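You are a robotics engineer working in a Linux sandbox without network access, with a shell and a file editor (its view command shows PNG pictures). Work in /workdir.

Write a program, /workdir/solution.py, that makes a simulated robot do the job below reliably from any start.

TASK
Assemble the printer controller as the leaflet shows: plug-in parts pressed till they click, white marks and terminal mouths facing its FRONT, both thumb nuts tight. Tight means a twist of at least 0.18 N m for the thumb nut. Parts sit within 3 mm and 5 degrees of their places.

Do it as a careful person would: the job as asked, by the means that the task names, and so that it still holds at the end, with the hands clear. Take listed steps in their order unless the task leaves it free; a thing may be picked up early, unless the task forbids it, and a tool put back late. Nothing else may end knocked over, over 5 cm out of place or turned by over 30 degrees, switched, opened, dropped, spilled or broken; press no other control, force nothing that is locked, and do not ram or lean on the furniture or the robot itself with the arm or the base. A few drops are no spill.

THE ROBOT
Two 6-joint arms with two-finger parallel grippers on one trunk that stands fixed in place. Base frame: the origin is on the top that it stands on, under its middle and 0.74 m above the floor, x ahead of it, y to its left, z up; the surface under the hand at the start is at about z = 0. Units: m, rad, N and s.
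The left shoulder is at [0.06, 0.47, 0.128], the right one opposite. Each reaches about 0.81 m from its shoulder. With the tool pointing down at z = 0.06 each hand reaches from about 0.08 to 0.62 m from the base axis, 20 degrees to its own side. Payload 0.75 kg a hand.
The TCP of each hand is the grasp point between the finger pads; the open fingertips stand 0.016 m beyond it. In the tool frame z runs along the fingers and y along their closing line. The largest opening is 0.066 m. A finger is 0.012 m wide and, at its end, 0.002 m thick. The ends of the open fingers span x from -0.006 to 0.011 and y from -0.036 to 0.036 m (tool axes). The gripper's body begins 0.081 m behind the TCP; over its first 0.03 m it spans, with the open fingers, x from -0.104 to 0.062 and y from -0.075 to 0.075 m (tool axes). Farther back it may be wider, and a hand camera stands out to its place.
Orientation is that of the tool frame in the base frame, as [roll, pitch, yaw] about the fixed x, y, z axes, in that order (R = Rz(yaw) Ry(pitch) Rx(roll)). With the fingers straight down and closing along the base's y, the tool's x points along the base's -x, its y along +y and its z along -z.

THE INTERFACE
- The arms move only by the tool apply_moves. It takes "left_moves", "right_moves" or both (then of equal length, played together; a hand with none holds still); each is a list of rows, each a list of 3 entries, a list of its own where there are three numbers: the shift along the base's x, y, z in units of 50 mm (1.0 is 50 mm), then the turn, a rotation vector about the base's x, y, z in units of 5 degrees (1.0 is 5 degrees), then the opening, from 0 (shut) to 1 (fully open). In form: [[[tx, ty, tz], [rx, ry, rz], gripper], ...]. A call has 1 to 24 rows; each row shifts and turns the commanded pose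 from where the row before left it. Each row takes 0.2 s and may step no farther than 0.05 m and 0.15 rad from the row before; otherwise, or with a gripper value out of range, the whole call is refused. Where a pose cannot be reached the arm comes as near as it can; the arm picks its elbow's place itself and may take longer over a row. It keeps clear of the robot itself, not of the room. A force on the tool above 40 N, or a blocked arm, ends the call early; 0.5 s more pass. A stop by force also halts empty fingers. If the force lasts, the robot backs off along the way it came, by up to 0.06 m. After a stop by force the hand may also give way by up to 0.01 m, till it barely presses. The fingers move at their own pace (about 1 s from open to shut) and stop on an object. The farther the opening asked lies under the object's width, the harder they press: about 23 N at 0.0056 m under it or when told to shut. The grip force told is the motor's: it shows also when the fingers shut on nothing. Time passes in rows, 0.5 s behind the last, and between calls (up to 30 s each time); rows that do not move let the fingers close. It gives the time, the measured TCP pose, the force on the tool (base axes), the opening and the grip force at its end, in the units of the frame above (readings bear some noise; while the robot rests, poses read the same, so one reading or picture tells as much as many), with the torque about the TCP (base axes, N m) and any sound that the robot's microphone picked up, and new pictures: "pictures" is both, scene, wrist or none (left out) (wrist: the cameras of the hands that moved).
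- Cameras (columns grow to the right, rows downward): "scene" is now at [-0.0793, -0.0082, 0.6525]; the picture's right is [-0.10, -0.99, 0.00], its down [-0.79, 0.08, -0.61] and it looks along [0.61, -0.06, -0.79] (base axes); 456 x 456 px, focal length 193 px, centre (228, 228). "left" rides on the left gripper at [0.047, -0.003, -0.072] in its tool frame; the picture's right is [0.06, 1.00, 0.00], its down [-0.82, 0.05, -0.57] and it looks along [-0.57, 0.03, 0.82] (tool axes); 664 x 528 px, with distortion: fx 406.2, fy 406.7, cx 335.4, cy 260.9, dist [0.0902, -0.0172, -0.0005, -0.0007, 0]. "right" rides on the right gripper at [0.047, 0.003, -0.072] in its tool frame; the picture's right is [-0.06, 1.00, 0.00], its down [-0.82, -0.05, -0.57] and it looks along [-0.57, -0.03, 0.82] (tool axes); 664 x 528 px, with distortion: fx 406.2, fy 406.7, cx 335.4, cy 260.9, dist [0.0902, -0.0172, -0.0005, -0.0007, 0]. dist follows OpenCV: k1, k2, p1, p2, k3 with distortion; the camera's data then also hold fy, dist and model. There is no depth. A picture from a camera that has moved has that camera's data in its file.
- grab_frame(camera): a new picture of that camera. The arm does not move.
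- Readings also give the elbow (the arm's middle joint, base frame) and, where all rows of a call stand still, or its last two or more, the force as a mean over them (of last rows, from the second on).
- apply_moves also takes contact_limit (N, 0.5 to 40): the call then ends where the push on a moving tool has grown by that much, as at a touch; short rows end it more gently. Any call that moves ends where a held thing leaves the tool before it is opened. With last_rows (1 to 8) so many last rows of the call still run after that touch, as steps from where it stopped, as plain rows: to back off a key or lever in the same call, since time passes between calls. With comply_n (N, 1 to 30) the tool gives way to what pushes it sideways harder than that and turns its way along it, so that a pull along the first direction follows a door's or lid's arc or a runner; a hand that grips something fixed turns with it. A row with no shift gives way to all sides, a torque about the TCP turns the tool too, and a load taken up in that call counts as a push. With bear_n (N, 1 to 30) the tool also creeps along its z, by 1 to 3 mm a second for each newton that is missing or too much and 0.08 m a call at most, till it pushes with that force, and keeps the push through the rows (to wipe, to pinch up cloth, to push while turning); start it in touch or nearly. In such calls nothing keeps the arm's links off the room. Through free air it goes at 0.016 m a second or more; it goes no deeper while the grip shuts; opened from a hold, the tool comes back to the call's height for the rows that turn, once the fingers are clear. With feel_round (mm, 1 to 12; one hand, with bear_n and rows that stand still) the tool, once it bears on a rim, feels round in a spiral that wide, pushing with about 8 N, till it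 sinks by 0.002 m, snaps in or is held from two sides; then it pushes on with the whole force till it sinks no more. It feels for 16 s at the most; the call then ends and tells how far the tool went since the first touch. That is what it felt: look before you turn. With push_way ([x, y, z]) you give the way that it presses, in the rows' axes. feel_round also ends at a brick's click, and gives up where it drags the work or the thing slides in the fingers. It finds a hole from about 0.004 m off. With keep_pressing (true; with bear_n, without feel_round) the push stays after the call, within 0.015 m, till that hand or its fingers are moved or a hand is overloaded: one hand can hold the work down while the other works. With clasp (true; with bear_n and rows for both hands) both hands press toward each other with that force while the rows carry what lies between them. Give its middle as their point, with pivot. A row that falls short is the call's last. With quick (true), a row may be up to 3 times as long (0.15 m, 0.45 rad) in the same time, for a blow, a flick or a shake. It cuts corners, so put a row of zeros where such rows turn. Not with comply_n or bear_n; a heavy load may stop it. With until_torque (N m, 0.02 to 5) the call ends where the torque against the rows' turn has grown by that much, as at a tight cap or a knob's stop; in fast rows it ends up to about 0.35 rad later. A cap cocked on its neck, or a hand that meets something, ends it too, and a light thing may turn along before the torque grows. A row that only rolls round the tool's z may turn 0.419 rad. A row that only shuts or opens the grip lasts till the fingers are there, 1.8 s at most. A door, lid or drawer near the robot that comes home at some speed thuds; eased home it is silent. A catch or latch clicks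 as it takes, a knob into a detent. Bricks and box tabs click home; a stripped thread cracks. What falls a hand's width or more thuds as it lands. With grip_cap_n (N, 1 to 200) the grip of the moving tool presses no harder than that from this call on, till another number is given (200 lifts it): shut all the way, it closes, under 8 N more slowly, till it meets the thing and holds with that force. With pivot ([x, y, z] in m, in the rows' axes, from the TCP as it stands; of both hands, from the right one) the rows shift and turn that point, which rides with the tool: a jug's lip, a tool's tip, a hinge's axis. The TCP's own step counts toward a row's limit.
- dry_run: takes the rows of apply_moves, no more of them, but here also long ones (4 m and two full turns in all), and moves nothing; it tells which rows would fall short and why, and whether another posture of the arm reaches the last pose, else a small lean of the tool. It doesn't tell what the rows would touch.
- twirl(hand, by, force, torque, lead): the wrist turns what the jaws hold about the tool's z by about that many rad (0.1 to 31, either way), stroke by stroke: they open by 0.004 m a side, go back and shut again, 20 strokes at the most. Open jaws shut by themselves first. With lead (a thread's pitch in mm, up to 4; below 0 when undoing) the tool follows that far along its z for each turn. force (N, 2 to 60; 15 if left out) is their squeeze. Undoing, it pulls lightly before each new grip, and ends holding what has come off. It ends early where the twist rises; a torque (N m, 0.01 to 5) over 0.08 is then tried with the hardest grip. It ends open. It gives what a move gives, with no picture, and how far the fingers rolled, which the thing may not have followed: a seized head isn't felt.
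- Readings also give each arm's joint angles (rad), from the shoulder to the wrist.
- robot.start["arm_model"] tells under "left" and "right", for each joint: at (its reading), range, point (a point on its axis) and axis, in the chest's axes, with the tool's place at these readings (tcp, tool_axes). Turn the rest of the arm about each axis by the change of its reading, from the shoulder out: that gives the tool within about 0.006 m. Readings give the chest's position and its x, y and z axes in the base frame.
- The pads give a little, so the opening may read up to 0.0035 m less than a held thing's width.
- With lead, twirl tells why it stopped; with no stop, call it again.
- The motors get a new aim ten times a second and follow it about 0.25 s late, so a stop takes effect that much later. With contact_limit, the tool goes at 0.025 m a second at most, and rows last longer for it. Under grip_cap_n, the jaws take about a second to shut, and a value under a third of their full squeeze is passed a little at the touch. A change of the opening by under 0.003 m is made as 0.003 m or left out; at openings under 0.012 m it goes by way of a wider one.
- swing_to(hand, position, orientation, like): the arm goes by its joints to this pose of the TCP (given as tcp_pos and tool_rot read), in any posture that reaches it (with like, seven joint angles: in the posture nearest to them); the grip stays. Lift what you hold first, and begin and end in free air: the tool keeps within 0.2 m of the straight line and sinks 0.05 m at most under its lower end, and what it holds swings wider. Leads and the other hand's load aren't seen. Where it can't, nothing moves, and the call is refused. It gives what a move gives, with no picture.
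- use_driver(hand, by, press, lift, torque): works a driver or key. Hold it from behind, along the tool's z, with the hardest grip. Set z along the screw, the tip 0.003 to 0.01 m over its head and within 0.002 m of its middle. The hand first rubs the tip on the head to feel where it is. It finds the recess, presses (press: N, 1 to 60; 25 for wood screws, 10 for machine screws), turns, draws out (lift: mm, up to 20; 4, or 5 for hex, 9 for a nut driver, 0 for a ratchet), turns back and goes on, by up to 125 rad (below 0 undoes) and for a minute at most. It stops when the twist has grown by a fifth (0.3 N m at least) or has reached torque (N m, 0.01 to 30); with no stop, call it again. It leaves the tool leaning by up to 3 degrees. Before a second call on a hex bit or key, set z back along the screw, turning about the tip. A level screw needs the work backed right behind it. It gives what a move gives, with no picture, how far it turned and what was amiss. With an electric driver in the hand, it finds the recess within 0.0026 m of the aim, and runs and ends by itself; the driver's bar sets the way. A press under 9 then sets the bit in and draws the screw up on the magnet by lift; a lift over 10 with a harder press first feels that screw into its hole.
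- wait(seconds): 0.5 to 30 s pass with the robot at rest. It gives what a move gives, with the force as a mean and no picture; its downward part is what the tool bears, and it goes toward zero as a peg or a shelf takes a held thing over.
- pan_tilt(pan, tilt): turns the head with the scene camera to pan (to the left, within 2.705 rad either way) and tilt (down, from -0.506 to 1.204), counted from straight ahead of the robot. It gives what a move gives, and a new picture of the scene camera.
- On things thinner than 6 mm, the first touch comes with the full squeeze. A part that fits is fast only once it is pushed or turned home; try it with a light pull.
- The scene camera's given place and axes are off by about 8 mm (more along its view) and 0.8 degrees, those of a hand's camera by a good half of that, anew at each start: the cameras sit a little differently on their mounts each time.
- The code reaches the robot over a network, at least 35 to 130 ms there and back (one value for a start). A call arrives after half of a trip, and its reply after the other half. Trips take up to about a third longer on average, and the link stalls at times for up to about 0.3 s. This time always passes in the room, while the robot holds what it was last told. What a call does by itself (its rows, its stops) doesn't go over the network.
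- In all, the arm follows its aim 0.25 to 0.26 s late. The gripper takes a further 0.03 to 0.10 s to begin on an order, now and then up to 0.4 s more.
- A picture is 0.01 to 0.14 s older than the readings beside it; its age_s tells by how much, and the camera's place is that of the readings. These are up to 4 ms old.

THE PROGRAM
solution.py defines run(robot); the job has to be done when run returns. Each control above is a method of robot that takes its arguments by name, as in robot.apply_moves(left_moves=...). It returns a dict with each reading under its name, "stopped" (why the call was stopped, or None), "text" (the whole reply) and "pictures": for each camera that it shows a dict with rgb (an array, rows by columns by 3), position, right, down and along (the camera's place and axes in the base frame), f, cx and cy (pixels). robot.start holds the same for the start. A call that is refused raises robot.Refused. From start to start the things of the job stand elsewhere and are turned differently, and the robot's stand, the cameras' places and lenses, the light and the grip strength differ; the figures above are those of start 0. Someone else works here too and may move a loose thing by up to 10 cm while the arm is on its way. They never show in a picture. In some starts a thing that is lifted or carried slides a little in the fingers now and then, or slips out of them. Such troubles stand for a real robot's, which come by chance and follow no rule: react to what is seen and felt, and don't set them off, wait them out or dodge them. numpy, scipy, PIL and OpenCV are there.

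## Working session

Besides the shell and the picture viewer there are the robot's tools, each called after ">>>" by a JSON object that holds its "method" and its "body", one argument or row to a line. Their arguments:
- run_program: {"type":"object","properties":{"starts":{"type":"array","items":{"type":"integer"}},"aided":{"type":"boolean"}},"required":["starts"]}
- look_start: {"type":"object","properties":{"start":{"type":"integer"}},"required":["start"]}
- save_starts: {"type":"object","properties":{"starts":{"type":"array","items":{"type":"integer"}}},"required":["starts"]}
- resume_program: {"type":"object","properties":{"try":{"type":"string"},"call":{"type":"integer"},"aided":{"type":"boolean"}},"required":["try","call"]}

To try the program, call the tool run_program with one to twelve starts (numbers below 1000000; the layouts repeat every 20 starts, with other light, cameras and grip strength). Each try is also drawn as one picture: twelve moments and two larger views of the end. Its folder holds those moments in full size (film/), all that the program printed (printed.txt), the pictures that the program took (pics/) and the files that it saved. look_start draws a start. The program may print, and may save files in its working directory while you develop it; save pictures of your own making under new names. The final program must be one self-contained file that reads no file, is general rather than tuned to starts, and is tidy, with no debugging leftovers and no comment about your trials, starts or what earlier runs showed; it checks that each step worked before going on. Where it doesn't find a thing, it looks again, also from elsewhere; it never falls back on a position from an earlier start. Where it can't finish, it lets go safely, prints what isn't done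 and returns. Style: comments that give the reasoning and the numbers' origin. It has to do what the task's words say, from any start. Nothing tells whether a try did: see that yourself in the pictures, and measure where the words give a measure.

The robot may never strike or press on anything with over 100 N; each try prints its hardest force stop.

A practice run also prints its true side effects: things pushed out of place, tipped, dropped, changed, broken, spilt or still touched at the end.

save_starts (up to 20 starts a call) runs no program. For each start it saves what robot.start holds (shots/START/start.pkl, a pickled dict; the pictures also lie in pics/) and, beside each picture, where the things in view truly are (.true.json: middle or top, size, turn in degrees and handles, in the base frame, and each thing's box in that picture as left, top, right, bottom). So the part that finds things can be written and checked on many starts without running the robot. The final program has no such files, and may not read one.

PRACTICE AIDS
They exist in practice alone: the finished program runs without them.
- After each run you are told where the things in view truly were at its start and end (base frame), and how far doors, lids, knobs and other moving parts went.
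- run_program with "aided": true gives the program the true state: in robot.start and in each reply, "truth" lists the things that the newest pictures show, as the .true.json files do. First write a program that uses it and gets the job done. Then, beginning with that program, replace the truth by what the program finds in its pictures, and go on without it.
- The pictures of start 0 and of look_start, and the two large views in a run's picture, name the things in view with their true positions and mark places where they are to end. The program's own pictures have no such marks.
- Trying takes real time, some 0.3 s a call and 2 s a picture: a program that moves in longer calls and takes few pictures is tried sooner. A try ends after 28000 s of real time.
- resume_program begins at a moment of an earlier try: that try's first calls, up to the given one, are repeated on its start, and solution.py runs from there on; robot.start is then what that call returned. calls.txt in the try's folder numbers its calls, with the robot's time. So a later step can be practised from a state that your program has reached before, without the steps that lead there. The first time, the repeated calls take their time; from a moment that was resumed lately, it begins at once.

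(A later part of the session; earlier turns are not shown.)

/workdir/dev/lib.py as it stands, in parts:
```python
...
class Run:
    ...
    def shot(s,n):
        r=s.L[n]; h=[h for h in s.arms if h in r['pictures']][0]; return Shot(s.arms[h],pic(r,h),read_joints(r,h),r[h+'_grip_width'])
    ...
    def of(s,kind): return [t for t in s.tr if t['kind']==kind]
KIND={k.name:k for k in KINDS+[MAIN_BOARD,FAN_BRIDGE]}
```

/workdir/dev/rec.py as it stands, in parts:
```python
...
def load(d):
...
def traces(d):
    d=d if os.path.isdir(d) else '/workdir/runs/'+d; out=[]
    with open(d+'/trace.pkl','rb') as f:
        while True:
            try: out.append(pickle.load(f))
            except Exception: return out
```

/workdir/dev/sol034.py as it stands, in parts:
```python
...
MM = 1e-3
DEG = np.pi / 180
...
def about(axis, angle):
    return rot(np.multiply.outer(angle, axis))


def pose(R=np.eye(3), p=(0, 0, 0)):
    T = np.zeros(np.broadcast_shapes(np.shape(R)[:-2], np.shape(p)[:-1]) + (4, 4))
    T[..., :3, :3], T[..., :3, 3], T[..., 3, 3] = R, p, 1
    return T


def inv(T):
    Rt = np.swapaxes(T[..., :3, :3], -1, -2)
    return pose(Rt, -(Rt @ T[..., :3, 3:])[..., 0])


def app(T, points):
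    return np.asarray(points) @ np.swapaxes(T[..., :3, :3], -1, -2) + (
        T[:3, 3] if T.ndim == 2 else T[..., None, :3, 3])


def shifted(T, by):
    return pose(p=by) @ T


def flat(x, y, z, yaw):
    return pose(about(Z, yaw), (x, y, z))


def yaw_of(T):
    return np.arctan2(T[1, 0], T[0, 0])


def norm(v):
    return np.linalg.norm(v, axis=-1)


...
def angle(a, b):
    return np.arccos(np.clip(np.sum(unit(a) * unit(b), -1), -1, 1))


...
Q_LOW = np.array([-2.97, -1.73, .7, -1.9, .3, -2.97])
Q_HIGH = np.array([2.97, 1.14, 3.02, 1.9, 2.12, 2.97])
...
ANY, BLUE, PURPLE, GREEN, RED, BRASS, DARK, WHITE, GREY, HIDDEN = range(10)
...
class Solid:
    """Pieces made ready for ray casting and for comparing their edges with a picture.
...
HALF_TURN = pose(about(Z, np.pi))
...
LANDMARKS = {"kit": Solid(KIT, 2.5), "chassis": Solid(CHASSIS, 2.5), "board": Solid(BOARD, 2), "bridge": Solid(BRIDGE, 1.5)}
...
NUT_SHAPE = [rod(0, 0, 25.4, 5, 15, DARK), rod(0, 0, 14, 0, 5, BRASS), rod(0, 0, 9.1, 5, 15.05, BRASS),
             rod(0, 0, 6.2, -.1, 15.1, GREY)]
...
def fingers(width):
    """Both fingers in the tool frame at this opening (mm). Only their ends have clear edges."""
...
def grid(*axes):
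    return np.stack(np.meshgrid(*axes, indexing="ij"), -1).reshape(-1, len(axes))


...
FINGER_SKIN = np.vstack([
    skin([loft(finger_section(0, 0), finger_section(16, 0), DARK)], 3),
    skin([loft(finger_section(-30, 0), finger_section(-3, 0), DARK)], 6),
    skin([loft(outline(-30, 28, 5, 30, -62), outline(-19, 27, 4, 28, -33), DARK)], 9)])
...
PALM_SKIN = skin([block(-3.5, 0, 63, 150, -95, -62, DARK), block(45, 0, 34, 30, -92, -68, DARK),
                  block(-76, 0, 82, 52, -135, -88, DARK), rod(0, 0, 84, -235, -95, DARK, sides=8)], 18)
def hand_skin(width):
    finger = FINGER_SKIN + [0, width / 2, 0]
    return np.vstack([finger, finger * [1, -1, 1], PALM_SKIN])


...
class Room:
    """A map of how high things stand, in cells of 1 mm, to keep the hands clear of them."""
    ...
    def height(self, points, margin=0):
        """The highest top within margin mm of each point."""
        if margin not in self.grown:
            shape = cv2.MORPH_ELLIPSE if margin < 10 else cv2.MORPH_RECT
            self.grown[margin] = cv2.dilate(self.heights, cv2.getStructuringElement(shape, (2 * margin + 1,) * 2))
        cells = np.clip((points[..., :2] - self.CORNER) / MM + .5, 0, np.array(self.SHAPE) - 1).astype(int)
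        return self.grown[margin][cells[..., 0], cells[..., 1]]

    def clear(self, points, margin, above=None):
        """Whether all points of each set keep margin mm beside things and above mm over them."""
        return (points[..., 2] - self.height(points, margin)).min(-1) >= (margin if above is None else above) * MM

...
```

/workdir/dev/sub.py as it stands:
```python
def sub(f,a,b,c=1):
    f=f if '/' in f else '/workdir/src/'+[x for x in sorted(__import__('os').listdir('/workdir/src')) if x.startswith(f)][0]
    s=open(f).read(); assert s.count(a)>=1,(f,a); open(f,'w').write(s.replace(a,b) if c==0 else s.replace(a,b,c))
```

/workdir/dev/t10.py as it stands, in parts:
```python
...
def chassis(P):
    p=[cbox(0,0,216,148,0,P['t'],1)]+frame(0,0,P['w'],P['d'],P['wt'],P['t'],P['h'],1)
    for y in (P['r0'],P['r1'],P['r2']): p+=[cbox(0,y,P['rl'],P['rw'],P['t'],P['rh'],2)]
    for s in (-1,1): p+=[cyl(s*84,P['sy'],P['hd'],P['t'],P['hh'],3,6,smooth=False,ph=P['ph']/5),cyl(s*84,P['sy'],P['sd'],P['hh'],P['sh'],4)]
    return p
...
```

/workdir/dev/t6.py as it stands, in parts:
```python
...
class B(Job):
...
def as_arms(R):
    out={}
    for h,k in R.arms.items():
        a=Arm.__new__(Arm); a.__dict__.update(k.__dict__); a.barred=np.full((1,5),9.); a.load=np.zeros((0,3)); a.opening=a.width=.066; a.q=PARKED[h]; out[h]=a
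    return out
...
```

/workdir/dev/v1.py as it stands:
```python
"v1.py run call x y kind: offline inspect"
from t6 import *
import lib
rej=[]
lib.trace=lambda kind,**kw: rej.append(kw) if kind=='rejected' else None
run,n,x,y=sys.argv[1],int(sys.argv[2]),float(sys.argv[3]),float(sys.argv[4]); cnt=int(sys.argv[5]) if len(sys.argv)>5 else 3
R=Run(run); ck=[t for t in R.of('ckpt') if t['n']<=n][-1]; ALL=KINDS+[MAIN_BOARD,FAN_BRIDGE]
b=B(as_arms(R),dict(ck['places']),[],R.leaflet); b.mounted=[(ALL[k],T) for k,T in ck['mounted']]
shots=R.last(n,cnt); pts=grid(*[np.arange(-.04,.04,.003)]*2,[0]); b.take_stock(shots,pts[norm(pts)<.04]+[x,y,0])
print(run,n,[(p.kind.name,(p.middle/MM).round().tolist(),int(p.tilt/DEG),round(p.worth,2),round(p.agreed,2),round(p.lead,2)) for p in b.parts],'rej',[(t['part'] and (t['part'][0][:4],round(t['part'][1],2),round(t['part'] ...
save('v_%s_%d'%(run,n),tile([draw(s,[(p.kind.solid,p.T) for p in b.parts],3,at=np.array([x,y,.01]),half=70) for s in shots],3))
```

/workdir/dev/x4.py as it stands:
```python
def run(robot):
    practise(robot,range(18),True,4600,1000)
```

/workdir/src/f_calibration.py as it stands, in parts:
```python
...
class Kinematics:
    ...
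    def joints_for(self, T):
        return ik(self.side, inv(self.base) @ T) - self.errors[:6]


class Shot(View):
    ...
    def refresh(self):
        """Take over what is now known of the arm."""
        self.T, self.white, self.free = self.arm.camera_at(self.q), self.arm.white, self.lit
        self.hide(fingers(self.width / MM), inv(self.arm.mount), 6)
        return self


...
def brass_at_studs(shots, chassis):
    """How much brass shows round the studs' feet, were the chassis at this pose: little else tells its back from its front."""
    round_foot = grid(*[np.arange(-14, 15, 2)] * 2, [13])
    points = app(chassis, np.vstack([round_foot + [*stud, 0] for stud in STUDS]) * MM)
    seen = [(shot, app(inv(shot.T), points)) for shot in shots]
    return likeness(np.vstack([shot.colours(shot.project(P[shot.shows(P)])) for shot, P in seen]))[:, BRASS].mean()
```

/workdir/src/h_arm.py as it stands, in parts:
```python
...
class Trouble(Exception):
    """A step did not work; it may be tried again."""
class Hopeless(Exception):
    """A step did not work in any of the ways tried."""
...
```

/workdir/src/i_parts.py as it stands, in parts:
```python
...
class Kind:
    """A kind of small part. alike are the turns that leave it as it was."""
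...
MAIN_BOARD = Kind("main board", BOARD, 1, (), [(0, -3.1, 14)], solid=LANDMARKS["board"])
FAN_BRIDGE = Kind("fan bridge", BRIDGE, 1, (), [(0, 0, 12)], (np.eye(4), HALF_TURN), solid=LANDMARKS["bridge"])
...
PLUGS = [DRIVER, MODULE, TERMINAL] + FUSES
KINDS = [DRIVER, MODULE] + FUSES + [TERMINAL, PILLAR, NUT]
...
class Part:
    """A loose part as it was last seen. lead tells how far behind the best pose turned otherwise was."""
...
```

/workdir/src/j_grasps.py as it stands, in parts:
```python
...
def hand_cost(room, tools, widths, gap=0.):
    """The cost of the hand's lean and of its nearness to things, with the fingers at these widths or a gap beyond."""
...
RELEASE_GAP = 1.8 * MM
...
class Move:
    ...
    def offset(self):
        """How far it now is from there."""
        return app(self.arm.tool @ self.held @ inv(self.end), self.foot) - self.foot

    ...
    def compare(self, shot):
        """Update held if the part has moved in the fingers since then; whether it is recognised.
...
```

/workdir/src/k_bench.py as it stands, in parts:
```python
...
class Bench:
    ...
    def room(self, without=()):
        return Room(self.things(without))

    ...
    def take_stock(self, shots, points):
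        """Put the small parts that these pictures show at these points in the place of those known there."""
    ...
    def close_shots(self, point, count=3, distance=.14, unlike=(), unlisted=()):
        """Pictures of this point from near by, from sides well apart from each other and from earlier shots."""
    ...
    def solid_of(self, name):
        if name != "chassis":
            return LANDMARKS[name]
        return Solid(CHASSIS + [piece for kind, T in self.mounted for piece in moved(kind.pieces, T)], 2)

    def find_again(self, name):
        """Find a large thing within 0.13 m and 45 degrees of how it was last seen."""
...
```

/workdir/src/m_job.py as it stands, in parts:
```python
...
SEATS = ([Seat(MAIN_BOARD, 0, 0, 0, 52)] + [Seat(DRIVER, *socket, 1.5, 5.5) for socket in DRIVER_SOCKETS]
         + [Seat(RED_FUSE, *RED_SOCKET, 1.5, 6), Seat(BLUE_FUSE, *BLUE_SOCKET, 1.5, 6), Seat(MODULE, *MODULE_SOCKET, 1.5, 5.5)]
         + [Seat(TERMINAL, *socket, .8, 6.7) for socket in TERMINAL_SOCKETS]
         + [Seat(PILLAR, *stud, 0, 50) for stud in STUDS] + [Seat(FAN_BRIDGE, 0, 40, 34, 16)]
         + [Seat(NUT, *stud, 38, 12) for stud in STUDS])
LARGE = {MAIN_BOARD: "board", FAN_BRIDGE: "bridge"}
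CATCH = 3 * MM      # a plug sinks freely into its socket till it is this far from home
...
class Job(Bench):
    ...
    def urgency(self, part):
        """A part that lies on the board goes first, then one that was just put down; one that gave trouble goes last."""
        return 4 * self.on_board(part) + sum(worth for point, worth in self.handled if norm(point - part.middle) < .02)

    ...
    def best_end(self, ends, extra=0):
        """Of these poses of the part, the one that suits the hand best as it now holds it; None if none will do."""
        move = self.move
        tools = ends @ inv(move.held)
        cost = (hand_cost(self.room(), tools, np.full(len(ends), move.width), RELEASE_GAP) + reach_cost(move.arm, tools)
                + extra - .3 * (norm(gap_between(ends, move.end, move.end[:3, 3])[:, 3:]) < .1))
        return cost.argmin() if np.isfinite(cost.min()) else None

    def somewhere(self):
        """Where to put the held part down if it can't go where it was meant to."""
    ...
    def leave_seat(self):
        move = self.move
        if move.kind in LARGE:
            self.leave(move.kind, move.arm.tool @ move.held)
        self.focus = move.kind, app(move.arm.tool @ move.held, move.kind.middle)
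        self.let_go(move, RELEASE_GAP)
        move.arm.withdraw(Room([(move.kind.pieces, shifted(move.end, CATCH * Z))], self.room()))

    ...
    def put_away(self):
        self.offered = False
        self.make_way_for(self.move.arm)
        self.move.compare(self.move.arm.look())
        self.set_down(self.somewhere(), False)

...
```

View /workdir/pics/a.png

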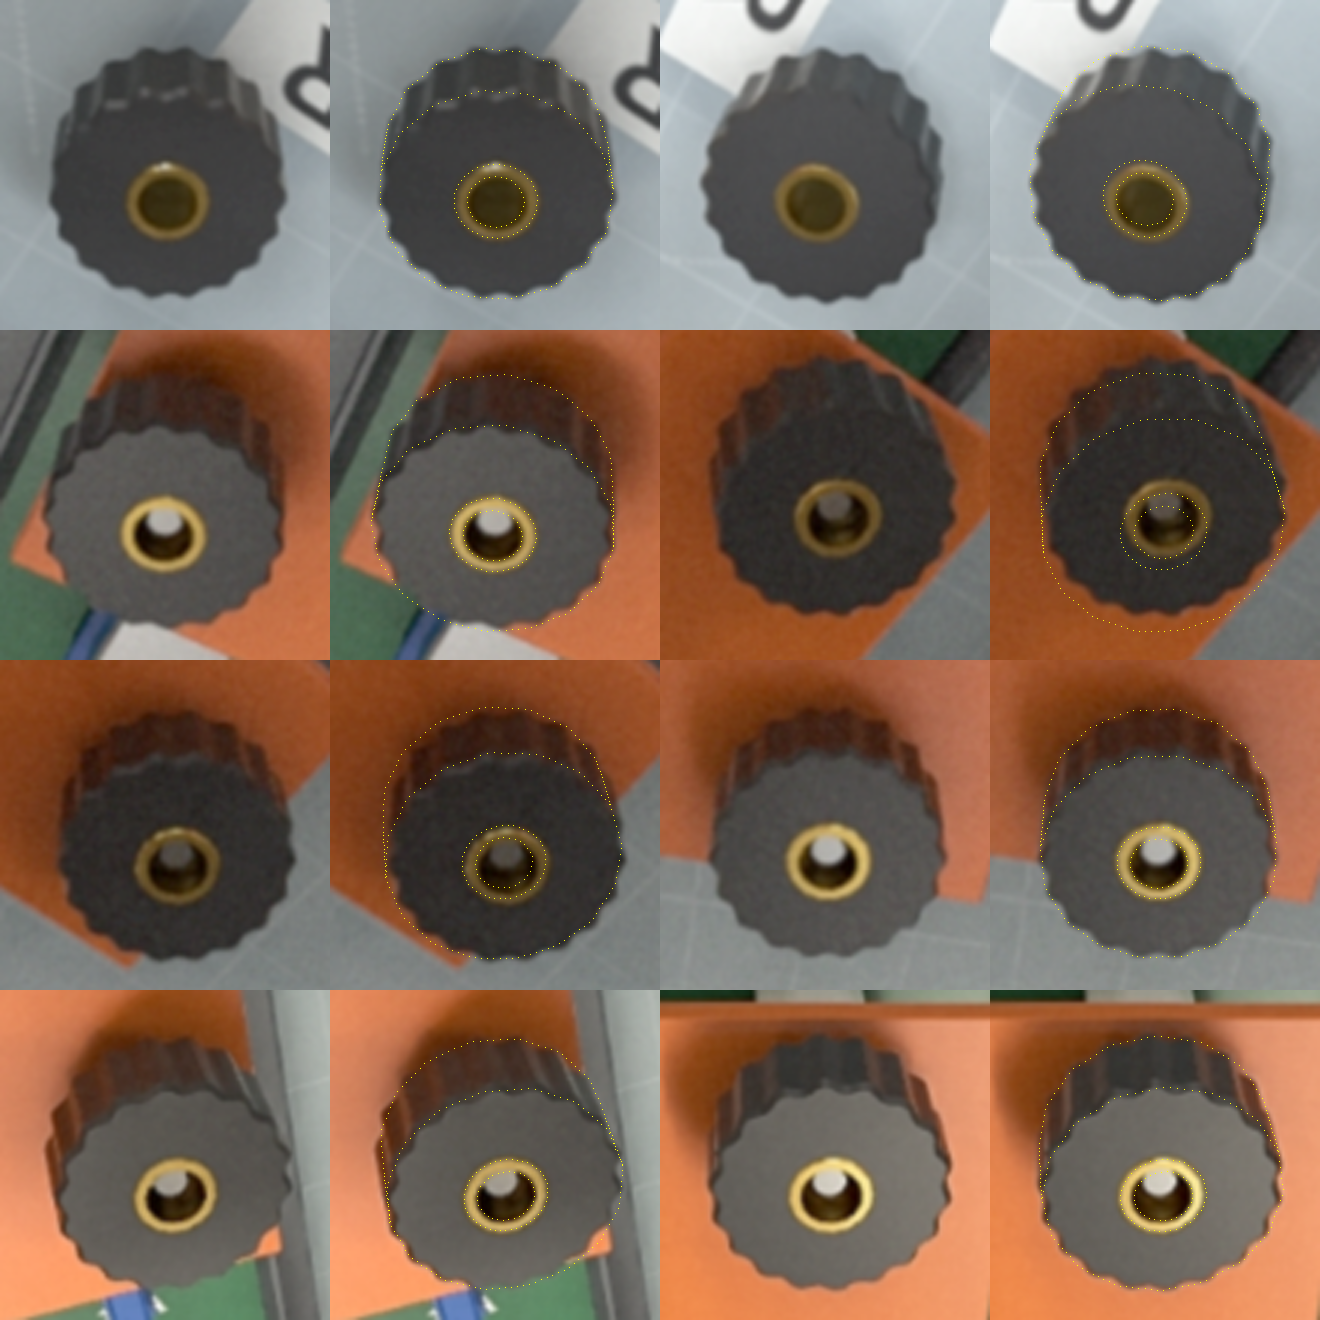

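```bash
cd /workdir/dev; cat > v22.py <<'EOF'
"margins of the recognition thresholds"
from lib import *
import collections
S=collections.defaultdict(list)
for d in sorted(glob.glob('/workdir/runs/03[478]*')):
    tr=traces(d); L=load(d); seat=None; mv=None
    def truth_near(n,p,name,r=.014):
        return any(name.split()[-1] in u['name'] and norm(np.array(u['centre'])[:2]-p[:2])<r for m in range(max(0,n-45),n+1) if isinstance(L[m],dict) for u in (L[m].get('truth') or []) if m>n-8 or True)
    for i,t in enumerate(tr):
        k=t['kind']
        if k=='seat': seat=t['k']
        if k=='move': mv=t
        if k=='found': S['found '+t['name']].append(t['agreed'])
        if k=='before': S['before '+mv['name']].append(t['agreed'])
        if k=='held': S['held '+mv['name']].append(t['near'])
        if k=='result': S['result '+SEATS[seat].kind.name].append(t['agreed'])
        if k=='stock' and t['shots']<=6:
            for p in t['parts']: S['stock '+p[0]].append(p[3])
        if k=='rejected' and t['part'] and t['part'][1]>.2 and t['part'][2]>.3:
            S['rej %s %s'%(t['part'][0],truth_near(t['n'],t['point'],t['part'][0]))].append((round(float(t['part'][1]),2),round(float(t['part'][2]),2)))
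for k in sorted(S):
    v=S[k]
    print(k,len(v),sorted(v)[::-1][:12] if k.startswith('rej') else (np.sort(v)[:6].round(2),np.percentile(v,[10,50]).round(2)))
EOF
python v22.py | sed 's/array//g'
```

```text
before blue fuse 84 (([0.01, 0.05, 0.34, 0.38, 0.44, 0.48]), ([0.5 , 0.67]))
before fan bridge 32 (([0.57, 0.7 , 0.79, 0.82, 0.87, 0.9 ]), ([0.83, 0.96]))
before main board 37 (([0.49, 0.7 , 0.71, 0.71, 0.72, 0.72]), ([0.71, 0.73]))
before motor driver 140 (([0.51, 0.63, 0.69, 0.71, 0.72, 0.75]), ([0.79, 0.88]))
before network module 22 (([0.66, 0.67, 0.7 , 0.7 , 0.71, 0.75]), ([0.7 , 0.79]))
before pillar 59 (([0.47, 0.54, 0.58, 0.58, 0.62, 0.63]), ([0.64, 0.79]))
before red fuse 93 (([0.  , 0.3 , 0.35, 0.39, 0.42, 0.47]), ([0.52, 0.74]))
before terminal block 177 (([0.54, 0.59, 0.6 , 0.62, 0.62, 0.64]), ([0.69, 0.8 ]))
before thumb nut 95 (([0.53, 0.54, 0.55, 0.56, 0.57, 0.58]), ([0.59, 0.67]))
found board 37 (([0.59, 0.69, 0.72, 0.72, 0.73, 0.73]), ([0.73, 0.76]))
found bridge 64 (([0.26, 0.27, 0.28, 0.29, 0.29, 0.3 ]), ([0.3, 0.4]))
found chassis 159 (([0.3 , 0.4 , 0.51, 0.55, 0.55, 0.55]), ([0.59, 0.69]))
held blue fuse 157 (([0.32, 0.37, 0.37, 0.39, 0.42, 0.42]), ([0.48, 0.59]))
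held fan bridge 116 (([0.32, 0.4 , 0.41, 0.42, 0.43, 0.43]), ([0.46, 0.6 ]))
held main board 192 (([0.27, 0.28, 0.28, 0.28, 0.28, 0.29]), ([0.31, 0.53]))
held motor driver 408 (([0.39, 0.39, 0.4 , 0.42, 0.44, 0.45]), ([0.54, 0.65]))
held network module 75 (([0.4 , 0.4 , 0.42, 0.44, 0.44, 0.46]), ([0.47, 0.59]))
held pillar 176 (([0.22, 0.23, 0.23, 0.24, 0.24, 0.25]), ([0.31, 0.39]))
held red fuse 192 (([0.36, 0.36, 0.37, 0.38, 0.39, 0.4 ]), ([0.48, 0.6 ]))
held terminal block 432 (([0.26, 0.27, 0.31, 0.35, 0.37, 0.37]), ([0.45, 0.57]))
held thumb nut 252 (([0.28, 0.28, 0.28, 0.29, 0.29, 0.29]), ([0.34, 0.52]))
rej blue fuse False 3 [(0.58, 0.47), (0.53, 0.47), (0.21, 0.39)]
rej pillar False 63 [(0.85, 0.36), (0.83, 0.42), (0.83, 0.37), (0.82, 0.36), (0.81, 0.37), (0.79, 0.45), (0.76, 0.33), (0.76, 0.32), (0.74, 0.45), (0.73, 0.31), (0.73, 0.31), (0.72, 0.3)]
rej pillar True 1 [(0.61, 0.41)]
rej terminal block False 119 [(0.84, 0.31), (0.76, 0.48), (0.76, 0.34), (0.74, 0.32), (0.73, 0.44), (0.73, 0.39), (0.72, 0.39), (0.72, 0.38), (0.72, 0.33), (0.71, 0.3), (0.69, 0.34), (0.66, 0.4)]
rej terminal block True 5 [(0.75, 0.46), (0.74, 0.45), (0.73, 0.45), (0.73, 0.44), (0.5, 0.33)]
rej thumb nut False 20 [(0.62, 0.46), (0.62, 0.46), (0.62, 0.46), (0.62, 0.45), (0.61, 0.48), (0.61, 0.46), (0.61, 0.46), (0.59, 0.45), (0.52, 0.32), (0.51, 0.32), (0.51, 0.31), (0.5, 0.32)]
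rej thumb nut True 2 [(0.26, 0.3), (0.22, 0.48)]
result blue fuse 62 (([0.37, 0.47, 0.48, 0.49, 0.53, 0.54]), ([0.56, 0.66]))
result fan bridge 30 (([0.26, 0.37, 0.71, 0.84, 0.84, 0.86]), ([0.83, 0.9 ]))
result main board 29 (([0.59, 0.67, 0.68, 0.73, 0.74, 0.75]), ([0.72, 0.76]))
result motor driver 109 (([0.41, 0.46, 0.46, 0.5 , 0.54, 0.55]), ([0.64, 0.79]))
result network module 17 (([0.62, 0.64, 0.64, 0.68, 0.68, 0.69]), ([0.64, 0.72]))
result pillar 55 (([0.39, 0.52, 0.55, 0.64, 0.67, 0.69]), ([0.69, 0.78]))
result red fuse 54 (([0.48, 0.5 , 0.5 , 0.54, 0.55, 0.56]), ([0.56, 0.67]))
result terminal block 71 (([0.34, 0.36, 0.58, 0.58, 0.58, 0.59]), ([0.61, 0.69]))
result thumb nut 57 (([0.45, 0.46, 0.56, 0.56, 0.59, 0.59]), ([0.59, 0.69]))
stock blue fuse 63 (([0.57, 0.61, 0.62, 0.63, 0.63, 0.64]), ([0.64, 0.74]))
stock motor driver 150 (([0.58, 0.59, 0.59, 0.6 , 0.61, 0.62]), ([0.66, 0.78]))
stock network module 28 (([0.59, 0.6 , 0.61, 0.61, 0.62, 0.62]), ([0.61, 0.66]))
stock pillar 69 (([0.48, 0.5 , 0.51, 0.53, 0.54, 0.58]), ([0.58, 0.7 ]))
stock red fuse 71 (([0.6 , 0.61, 0.62, 0.62, 0.62, 0.63]), ([0.65, 0.74]))
stock terminal block 183 (([0.51, 0.53, 0.54, 0.55, 0.55, 0.55]), ([0.63, 0.72]))
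stock thumb nut 105 (([0.49, 0.49, 0.5 , 0.5 , 0.5 , 0.5 ]), ([0.54, 0.61]))
```

```bash
cd /workdir/dev; python tv.py 038_start44 395 625 | grep -v "level\|before\|stock" | cut -c1-150 | head -60; python tv.py 038_start67 840 960 | grep -v "level\|before" | cut -c1-170 | head -40
```

```text
400 move red fuse right final cost 7.7 tilt 88 lean 43/45 w 18.5 gap 3.5 tip [ 2  0 12] y [0 1 0] z [-0.7  0.  -0.7]
409 gripped 17.7 of 18.5 [ 1.4 -0.  -0.3]
412 held [-0.1 0.0 -0.2 | 0 -0 -0] a 0.92 n 72 w 17.7 near 0.65
415 held [-0.1 0.1 -0.1 | 0 -0 -0] a 0.90 n 72 w 17.7 near 0.62
421 held [1.5 -0.0 0.4 | 0 6 -0] a 0.54 n 72 w 17.7 near 0.48
421 trouble the red fuse cannot be seated as it is held
437 held [-0.0 0.0 0.0 | 0 0 -0] a 0.76 n 72 w 17.7 near 0.45
456 move red fuse left via cost 9.5 tilt 93 lean 5/0 w 18.5 gap 3.5 tip [ 1  0 13] y [ 0 -1  0] z [-1.  0. -0.]
468 gripped 18.0 of 18.5 [-0.1 -0.   0.5]
471 held [0.1 0.2 -0.2 | -0 -0 0] a 0.64 n 155 w 18.0 near 0.66
474 held [-0.0 0.2 -0.1 | -0 -0 0] a 0.48 n 165 w 18.0 near 0.57
486 move red fuse left final cost 6.9 tilt 90 lean 38/52 w 18.5 gap 3.5 tip [ 1  0 14] y [ 0 -1  0] z [-0.8  0.  -0.6]
495 gripped 17.7 of 18.5 [-1.5  0.  -0.7]
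498 held [1.4 0.0 -0.4 | -0 6 0] a 0.60 n 109 w 17.7 near 0.70
498 trouble the red fuse cannot be seated as it is held
512 held [-0.0 0.0 0.2 | -0 0 0] a 0.50 n 109 w 17.7 near 0.58
526 move red fuse right final cost 8.7 tilt 90 lean 45/45 w 18.5 gap 3.5 tip [-2  0 12] y [ 0 -1  0] z [ 0.7  0.  -0.7]
539 gripped 17.7 of 18.5 [ 1.  -0.  -0.5]
542 held [-0.1 -0.1 0.1 | -0 0 0] a 0.73 n 71 w 17.7 near 0.75
542 trouble the red fuse cannot be seated as it is held
557 held [-0.1 -0.2 -0.0 | -0 0 -0] a 0.85 n 73 w 17.7 near 0.69
577 move red fuse left via cost 9.7 tilt 90 lean 0/0 w 18.5 gap 3.5 tip [-1  0 13] y [0 1 0] z [-1.  0. -0.]
583 trouble the red fuse is not where it was
619 move red fuse left via cost 9.7 tilt 90 lean 7/7 w 18.5 gap 3.5 tip [-1  0 10] y [0 1 0] z [-1.   0.  -0.1]
847 gripped 12.0 of 12.7 [ 0.5 -0.  -0.6]
850 held [-0.4 0.1 2.2 | -0 -0 0] a 0.62 n 132 w 12.0 near 0.62
853 held [0.1 -0.0 -0.2 | -0 0 0] a 0.61 n 135 w 12.0 near 0.51
858 held [0.0 -0.1 -0.1 | -0 0 -0] a 0.47 n 135 w 12.0 near 0.48
865 hover [-0.1 0.2 7.9 | -0 -0 0] 
867 borne [-0.7 0.8 4.7 | 0 1 -0] 
868 pressed [-10.6 1.2 2.3 | 2 4 -0] 
869 rocked [-13.9 0.9 -4.2 | 2 4 -0] 
870 rocked [-14.6 1.3 -4.4 | 2 7 -0] 
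871 rocked [-15.3 1.1 -4.4 | 2 10 -0] 
872 rocked [-16.3 1.5 -4.0 | 2 13 -0] 
873 rocked [-14.8 1.6 -5.3 | 2 5 -1] stops so far: 1, the hardest at 40 N stopped in row 7 (right hand): the force on the tool passed its limit at 
874 rocked [-18.7 2.1 -10.9 | 2 3 -1] stops so far: 1, the hardest at 40 N
888 result [-0.1 -0.1 -0.7 | -0 3 -1] a 0.36 col 9
892 result [0.8 0.4 2.5 | 1 -2 0] a 0.34 col -10
892 trouble the terminal block is not in its seat
918 stock 6 
926 stock 3 term 145,-166,7 t90 w1.11 a0.71 l0.4
926 move terminal block right via cost 5.2 tilt 90 lean 45/45 w 17.5 gap 3.5 tip [ 0 -1 17] y [-1  0  0] z [-0.  -0.7 -0.7]
936 gripped 16.9 of 17.5 [ 0.4 -0.  -0.5]
939 held [0.0 -0.0 -0.2 | -0 0 0] a 0.92 n 99 w 16.9 near 0.74
942 held [-0.0 -0.0 0.0 | -0 0 0] a 0.90 n 99 w 16.9 near 0.76
959 stock 3 term 230,-120,9 t0 w0.82 a0.72 l0.3
959 move terminal block right final cost 0.3 tilt 0 lean 15/15 w 12.7 gap 3.5 tip [-1  0 11] y [0 1 0] z [-0.3  0.  -1. ]
```

```bash
cd /workdir/dev; cat > v23.py <<'EOF'
"why best_end fails: v23.py run calls"
from t6 import *
ALL=KINDS+[MAIN_BOARD,FAN_BRIDGE]
for spec in sys.argv[1:]:
    run,n=spec.split(':'); n=int(n); R=Run(run)
    ck=[t for t in R.of('ckpt') if t['n']<=n][-1]; b=B(as_arms(R),dict(ck['places']),[],R.leaflet); b.mounted=[(ALL[k],T) for k,T in ck['mounted']]
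    b.parts=[Part(ALL[p[0]],*p[1:4]) for p in ck['parts']]
    mv=[t for t in R.of('move') if t['n']<=n][-1]; h=[t for t in R.of('held') if t['n']<=n][-1]['T']; kind=KIND[mv['name']]; arm=b.arms[mv['side']]; room=b.room()
    for name,held in(('plan',inv(mv['grasp'])),('held',h)):
        for up in (0,2,3,4):
            T=(shifted(mv['end'],up*MM*Z)@inv(held))[None]; palm=app(T,PALM_SKIN); q=arm.joints_for(np.stack([T,shifted(T,.03*Z)]))
            f=lambda w:app(T,hand_skin(w)[:2*len(FINGER_SKIN)]); cl=lambda P,m:'%.1f'%((P[...,2]-room.height(P,m)).min()/MM)
            print(spec[-6:],name,up,'lean %.0f'%(angle(T[0,:3,2],-Z)/DEG),'palm',cl(palm,8),cl(palm-.04*T[:,None,:3,2],8),'fingers',cl(f(mv['width']),1),cl(f(mv['width']+2*RELEASE_GAP),1),'lim %.2f'%np.minimum(q-Q_LOW,Q_HIGH-q).min())
EOF
python v23.py 038_start44:421 038_start44:498 038_start44:542 037_start51:369 038_start55:177 | grep -v "plan [234]\|held 0"
```

```text
44:421 plan 0 lean 45 palm 8.3 36.5 fingers 4.1 3.5 lim 0.22
44:421 held 2 lean 39 palm 26.9 58.2 fingers 4.8 -1.4 lim 0.24
44:421 held 3 lean 39 palm 27.9 59.2 fingers 5.8 -0.4 lim 0.25
44:421 held 4 lean 39 palm 28.9 60.2 fingers 6.8 0.6 lim 0.25
44:498 plan 0 lean 52 palm 12.8 28.8 fingers 3.6 3.6 lim 0.20
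44:498 held 2 lean 58 palm 4.3 18.2 fingers 4.5 4.5 lim 0.08
44:498 held 3 lean 58 palm 5.3 19.2 fingers 5.5 5.5 lim 0.08
44:498 held 4 lean 58 palm 6.3 20.2 fingers 6.5 6.5 lim 0.08
44:542 plan 0 lean 45 palm 8.3 36.5 fingers 4.1 3.5 lim 0.22
44:542 held 2 lean 45 palm 10.0 38.3 fingers 5.2 0.5 lim 0.22
44:542 held 3 lean 45 palm 11.0 39.3 fingers 6.2 1.5 lim 0.22
44:542 held 4 lean 45 palm 12.0 40.3 fingers 7.2 2.5 lim 0.23
51:369 plan 0 lean 53 palm 33.6 50.6 fingers 3.6 3.6 lim 0.39
51:369 held 2 lean 58 palm 24.9 39.6 fingers 6.0 6.0 lim 0.25
51:369 held 3 lean 58 palm 25.9 40.6 fingers 7.0 7.0 lim 0.25
51:369 held 4 lean 58 palm 26.9 41.6 fingers 8.0 8.0 lim 0.26
55:177 plan 0 lean 15 palm 49.0 87.7 fingers 0.8 0.8 lim 0.69
55:177 held 2 lean 15 palm 48.7 87.4 fingers 5.5 0.4 lim 0.70
55:177 held 3 lean 15 palm 49.7 88.4 fingers 6.5 1.4 lim 0.70
55:177 held 4 lean 15 palm 50.7 89.4 fingers 7.5 2.4 lim 0.70
```

```bash
cd /workdir/dev; cp -r ../src ../src_038; cat > e.py <<'EOF'
from sub import sub
# the nut's flutes
sub('b_solid','''    The scenery hides them and lies behind them, but its own edges are not looked for.
    """

    def __init__(self, pieces, step=1.0, scenery=()):
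        self.pieces, own_faces = pieces, sum(len(piece[0]) + 2 for piece in pieces)
''','''    The scenery hides them and lies behind them, but its own edges are not looked for.
    rough (m) is how far the true edges stray from the pieces'.
    """

    def __init__(self, pieces, step=1.0, scenery=(), rough=0.):
        self.pieces, self.rough, own_faces = pieces, rough, sum(len(piece[0]) + 2 for piece in pieces)
''')
sub('d_view','''            self.agreed = np.sum((abs(misses) < 1) & (sure > .2)) / max(self.count, 1)''',
'''            close = abs(misses) < np.maximum(1, solid.rough * norm(J[:, :3]))
            self.agreed = np.sum(close & (sure > .2)) / max(self.count, 1)''')
sub('i_parts','''NUT = Kind("thumb nut", NUT_SHAPE, 2, (DARK,), [(0, 0, 10)], round_=True)''',
'''NUT = Kind("thumb nut", NUT_SHAPE, 2, (DARK,), [(0, 0, 10)], round_=True, solid=Solid(NUT_SHAPE, .7, rough=.55 * MM))    # it is fluted''')
# the bridge keeps its way round
sub('i_parts','''[(0, 0, 12)], (np.eye(4), HALF_TURN), solid=LANDMARKS["bridge"])''','''[(0, 0, 12)], solid=LANDMARKS["bridge"])''')
sub('m_job','''        if kind in LARGE:       # the bridge fits either way round, so it need not be swung about
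            ways = self.find_again(LARGE[kind]) @ kind.alike
            return Part(kind, ways[(ways[:, :3, 0] @ self.places["chassis"][:3, 0]).argmax()])
''','''        if kind in LARGE:
            return Part(kind, self.find_again(LARGE[kind]))
''')
sub('m_job','''            ends = self.racks[LARGE[move.kind]] @ move.kind.alike
            return ends[self.best_end(ends) or 0]
''','''            return self.racks[LARGE[move.kind]]
''')
sub('k_bench','''        shots, chassis = [shot.refresh() for shot in shots], self.places["chassis"]
        self.places["chassis"] = max(chassis, chassis @ HALF_TURN, key=lambda T: brass_at_studs(shots, T))
''','''        shots, chassis, bridge = [shot.refresh() for shot in shots], self.places["chassis"], self.places["bridge"]
        self.places["chassis"] = chassis = max(chassis, chassis @ HALF_TURN, key=lambda T: brass_at_studs(shots, T))
        # The bridge's ends are alike: taken as lying the way the chassis does, it need not be swung about.
        self.places["bridge"] = max(bridge, bridge @ HALF_TURN, key=lambda T: T[:3, 0] @ chassis[:3, 0])
''')
# leniency
sub('k_bench','''        self.glances = 0                    # seeds the choice of viewpoints, so that each look differs
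''','''        self.glances = 0                    # seeds the choice of viewpoints, so that each look differs
        self.setbacks = 0                   # in the step now under way

    @property
    def strict(self):
        """A factor on the agreement asked of a fit. It eases with each setback, since blurred pictures never fit well."""
        return max(1 - .06 * self.setbacks, .7)
''')
sub('k_bench','''        """Find a large thing within 0.13 m and 45 degrees of how it was last seen."""
        solid, point = self.solid_of(name), self.places[name][:3, 3]
        last = flat(*point, yaw_of(self.places[name]))
        steps = grid(*[np.arange(-.13, .131, .004)] * 2, np.arange(-45, 46, 3) * DEG)
        moves = pose(about(Z, steps[:, 2]), steps * [1, 1, 0])
        for distance in (.26, .32):
            shots = self.close_shots(point, 2, distance)
''','''        """Find a large thing within 0.13 m and a quarter turn of how it was last seen."""
        solid, point = self.solid_of(name), self.places[name][:3, 3]
        last = flat(*point, yaw_of(self.places[name]))
        for distance, turn in ((.26, 45), (.32, 90)):
            steps = grid(*[np.arange(-.13, .131, .004)] * 2, np.arange(-turn, turn + 1, 3) * DEG)
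            moves, shots = pose(about(Z, steps[:, 2]), steps * [1, 1, 0]), self.close_shots(point, 2, distance)
''')
sub('k_bench','''            if fit.agreed > .48 and fit.count > 150:''','''            if fit.agreed > .48 * self.strict and fit.count > 150:''')
sub('k_bench','''        for _ in range(2):
            shots = self.close_shots(point, unlike=shots)
            self.take_stock(shots, points[norm(points) < .04] + point * [1, 1, 0])
            near = [part for part in self.parts if part.kind is kind and norm(part.middle - point) < .03]
            part = min(near, key=lambda part: norm(part.middle - point), default=None)
            if part is None or part.lead > .1 and part.agreed > .55:
                break
        return part
''','''        for _ in range(2):
            shots = self.close_shots(point, unlike=shots)
            self.take_stock(shots, points[norm(points) < .04] + point * [1, 1, 0])
            near = [part for part in self.parts if part.kind is kind and norm(part.middle - point) < .03]
            part = min(near, key=lambda part: norm(part.middle - point), default=None)
            if part is None or part.lead > .1 and part.agreed > .55:
                break
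        return part
''')
sub('k_bench','''        room = self.room()
        points = grid(np.arange(.12, .5, .01), np.arange(-.35, .351, .01), [0])
''','''        room = Room([(part.kind.pieces, part.T) for _, _, part in self.hints], self.room())
        points = grid(np.arange(.12, .5, .01), np.arange(-.35, .351, .01), [0])
''')
sub('m_job','''        if fit.agreed < .35:
            raise Trouble("the chassis''','''        if fit.agreed < .33 * self.strict:
            raise Trouble("the chassis''')
sub('m_job','''        if fit.agreed < .35:
            raise Trouble(f"the {kind.name} is not where''','''        if fit.agreed < .33 * self.strict:
            raise Trouble(f"the {kind.name} is not where''')
sub('m_job','''        if not move.compare(shot):''','''        if move.compare(shot) < self.strict:''')
sub('j_grasps','''        """Update held if the part has moved in the fingers since then; whether it is recognised.
''','''        """Update held if the part has moved in the fingers since then; returns over 1 if it is well recognised.
''')
sub('j_grasps','''        if scores[turn][slide] < .2 and fit.agreed < .55:
            return False
        if norm(change[:3]) > .4 * MM or norm(change[3:]) > 1.5 * DEG:
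            self.held = fit.T
        return True
''','''        sureness = max(scores[turn][slide] / .2, fit.agreed / .55)
        if sureness > 1 and (norm(change[:3]) > .4 * MM or norm(change[3:]) > 1.5 * DEG):
            self.held = fit.T
        return sureness
''')
sub('m_job','''            if fit.agreed > .47 and colour > -5:
                return part, place
''','''            if fit.agreed > .47 * self.strict and colour > -5:
                return part, place
''')
sub('m_job','''            if colour < -20:
                break
        return None, place
''','''            if colour < -20:
                break
        # What the hand has heard or felt there makes up for a poor fit.
        felt = self.snapped if kind in PLUGS else self.tight
        return part if felt and fit.agreed > .3 and colour > -5 else None, place
''')
# a second look in the seat
sub('m_job','''        self.offered = False    # whether a part may be in it
''','''        self.offered = False    # whether a part may be in it
        self.used = False       # whether one was ever left there: if another will not go in, it may have been overlooked
''')
sub('m_job','''        # It has to be somewhere: on something of its own colour, little but its edges speaks for it.
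        likely = [part for _, _, part in self.hints if part.kind is kind and part.agreed > .55 and part.worth > .02]
        if not likely:
            raise Hopeless(f"no {kind.name} is to be found")
        return max(likely, key=lambda part: part.agreed)
''','''        # It has to be somewhere. On something of its own colour little but its edges speaks for it, in a blur little but its colour.
        likely = [part for _, _, part in self.hints if part.kind is kind and part.worth > .02
                  and part.agreed + min(part.worth, .4) / 3 > .55 * self.strict]
        if not likely:
            self.offered = self.used
            raise Trouble(f"no {kind.name} is to be found")
        return max(likely, key=lambda part: part.agreed + self.urgency(part) / 4)
''')
sub('m_job','''    def leave_seat(self):
        move = self.move
''','''    def leave_seat(self):
        move, self.used = self.move, True
''')
sub('m_job','''    def put_away(self):
        self.offered = False
''','''    def put_away(self):
        self.offered = self.used
''')
sub('m_job','''        self.offered, self.presses, self.tight, self.handled = False, 0, False, []
        troubled = False
        for attempt in range(30):
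            try:
''','''        self.offered = self.used = self.tight = troubled = False
        self.presses, self.setbacks, self.handled, self.focus = 0, 0, [], None
        begun = self.clock
        for attempt in range(30):
            if self.clock > begun + PATIENCE:
                break
            try:
''')
sub('m_job','''  #dev
                troubled = True''','''  #dev
                troubled, self.setbacks = True, self.setbacks + 1''')
sub('m_job','''                print(f"looking round: {trouble}")
''','''                print(f"looking round: {trouble}")
                self.setbacks += 1
''')
sub('m_job','''    # ---- seeing
''','''    @property
    def clock(self):
        return max(arm.reply["clock"] for arm in self.arms.values())

    # ---- seeing
''')
sub('m_job','''STROKE = 2.8 ''','''PATIENCE = 2700     # s for one seat: enough for three searches of the whole table
STROKE = 2.8 ''')
# pressing
sub('m_job','''            if not arm.snaps and -2 * CATCH < move.offset[2] < CATCH + MM:
''','''            if not arm.snaps and -2 * CATCH < move.offset[2] < CATCH + MM and norm(move.offset[:2]) < 8 * MM:
''')
# a part that has shifted in the fingers
sub('j_grasps','''def hand_cost(room, tools, widths, gap=0.):''','''def hand_cost(room, tools, widths, gap=0., flattest=56 * DEG):''')
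sub('j_grasps','''np.where(lean < 56 * DEG,''','''np.where(lean < flattest,''')
sub('m_job','''        """Of these poses of the part, the one that suits the hand best as it now holds it; None if none will do."""
''','''        """Of these poses of the part, the one that suits the hand best as it now holds it; None if none will do.

        Less room is asked for than in the plan, which has to allow for a small slide or turn in the fingers.
        """
''')
sub('m_job','''np.full(len(ends), move.width), RELEASE_GAP) + reach_cost''','''np.full(len(ends), move.width), .7 * MM, 62 * DEG) + reach_cost''')
sub('m_job','''self.best_end(shifted(place, 2 * MM * Z) @ move.kind.turns)''','''self.best_end(shifted(place, CATCH * Z) @ move.kind.turns)''')
EOF
python e.py; python mk.py ck.py x4.py; python lint.py | grep -v "unused local"; cat > v24.py <<'EOF'
"lateral offsets while pressing"
from lib import *
rows=[]
for d in sorted(glob.glob('/workdir/runs/03[478]*')):
    tr=traces(d)
    for i,t in enumerate(tr):
        if t['kind'] in('pressed','rocked') or t.get('what') in('pressed','rocked'): rows.append((d[-2:],t))
print(len(rows),rows[0][1].keys())
EOF
python v24.py; grep -n "def note" -A4 ../src/m_job.py
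```

```text
2718 lines
unused layout
276 dict_keys(['what', 'T', 'text', 'stopped', 'kind', 'n'])
295:    def note(self, what):  #dev
296-        move = self.move; C = pose(self.places["chassis"][:3, :3], move.end[:3, 3])  #dev
297-        trace("state", what=what, T=inv(C) @ move.arm.tool @ move.held @ inv(move.end) @ C, text=move.arm.reply["text"], stopped=move.arm.reply["stopped"])  #dev
298-
299-    def turned_about_foot(self, turn):
```

```bash
cd /workdir/dev; cat > v24.py <<'EOF'
"lateral offsets while pressing"
from lib import *
for d in sorted(glob.glob('/workdir/runs/03[478]*')):
    tr=traces(d); seq=[]; seat=None
    def flush():
        if len(seq)>1: print(d[-11:],seat,seq[0][0],' '.join('%.0f/%.0f'%s[1:3] for s in seq),'SNAP' if seq[-1][3] else '-')
        seq.clear()
    for t in tr:
        if t['kind']=='seat': flush(); seat=t['k']
        if t.get('what')=='pressed': flush()
        if t.get('what') in('pressed','rocked'): seq.append((t['n'],norm(t['T'][:2,3])/MM,t['T'][2,3]/MM,'snap' in t['text']))
    flush()
EOF
python v24.py; python v1.py 038_start55 1352 .22 0 6; python v1.py 038_start55 1345 .22 0 3; python v1.py 038_start55 1404 .22 0 3
```

```text
034_start33 11 951 5/-1 5/-1 5/-1 SNAP
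034_start36 8 708 3/0 3/0 3/-0 SNAP
034_start38 7 1066 1/3 1/3 1/-0 SNAP
034_start40 6 753 1/4 2/4 2/3 3/3 4/2 4/-1 SNAP
034_start43 5 390 5/-1 6/-1 6/-2 SNAP
034_start47 2 348 3/2 3/2 4/3 4/2 6/4 -
034_start54 6 513 0/4 1/4 1/4 0/3 1/0 SNAP
034_start59 6 596 2/3 2/-1 SNAP
034_start59 7 677 2/-0 3/-0 3/-0 3/0 3/1 4/0 4/1 5/1 5/1 5/0 -
038_start42 6 569 1/2 2/2 2/2 2/2 1/3 2/2 3/2 3/1 3/1 4/-2 SNAP
038_start67 6 645 1/3 1/-1 SNAP
038_start67 9 868 11/2 14/-4 15/-4 15/-4 16/-4 15/-5 19/-11 -
038_start71 8 720 3/2 3/2 4/-0 SNAP
038_start71 10 938 2/0 2/-0 SNAP
038_start55 1352 [('thumb nut', [220.0, -0.0, 16.0], 0, np.float64(0.77), np.float64(0.7), np.float64(0.62))] rej [('pill', np.float64(0.0), np.float64(0.13)), ('pill', np.float64(0.0), np.float64(0.29)), ('pill', np.float64(0.0), np.float64(0.3)), ('pill', np.float64(0.0), np.float64(0.0))]
038_start55 1345 [('thumb nut', [220.0, 0.0, 15.0], 0, np.float64(0.69), np.float64(0.71), np.float64(0.67))] rej [('pill', np.float64(0.0), np.float64(0.41))]
038_start55 1404 [] rej [('thum', np.float64(0.5), np.float64(0.42)), ('thum', np.float64(0.56), np.float64(0.4)), ('thum', np.float64(0.55), np.float64(0.39)), ('thum', np.float64(0.57), np.float64(0.4)), ('thum', np.float64(0.56), np.float64(0.4)), ('thum', np.float64(0.57), np.float64(0.4)), ('thum', np.float64(0.57), np.float64(0.41)), ('pill', np.float64(0.0), np.float64(0.17)), ('pill', np.float64(0.0), np.float64(0.19)), ('pill', np.float64(0.0), np.float64(0.08))]
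```

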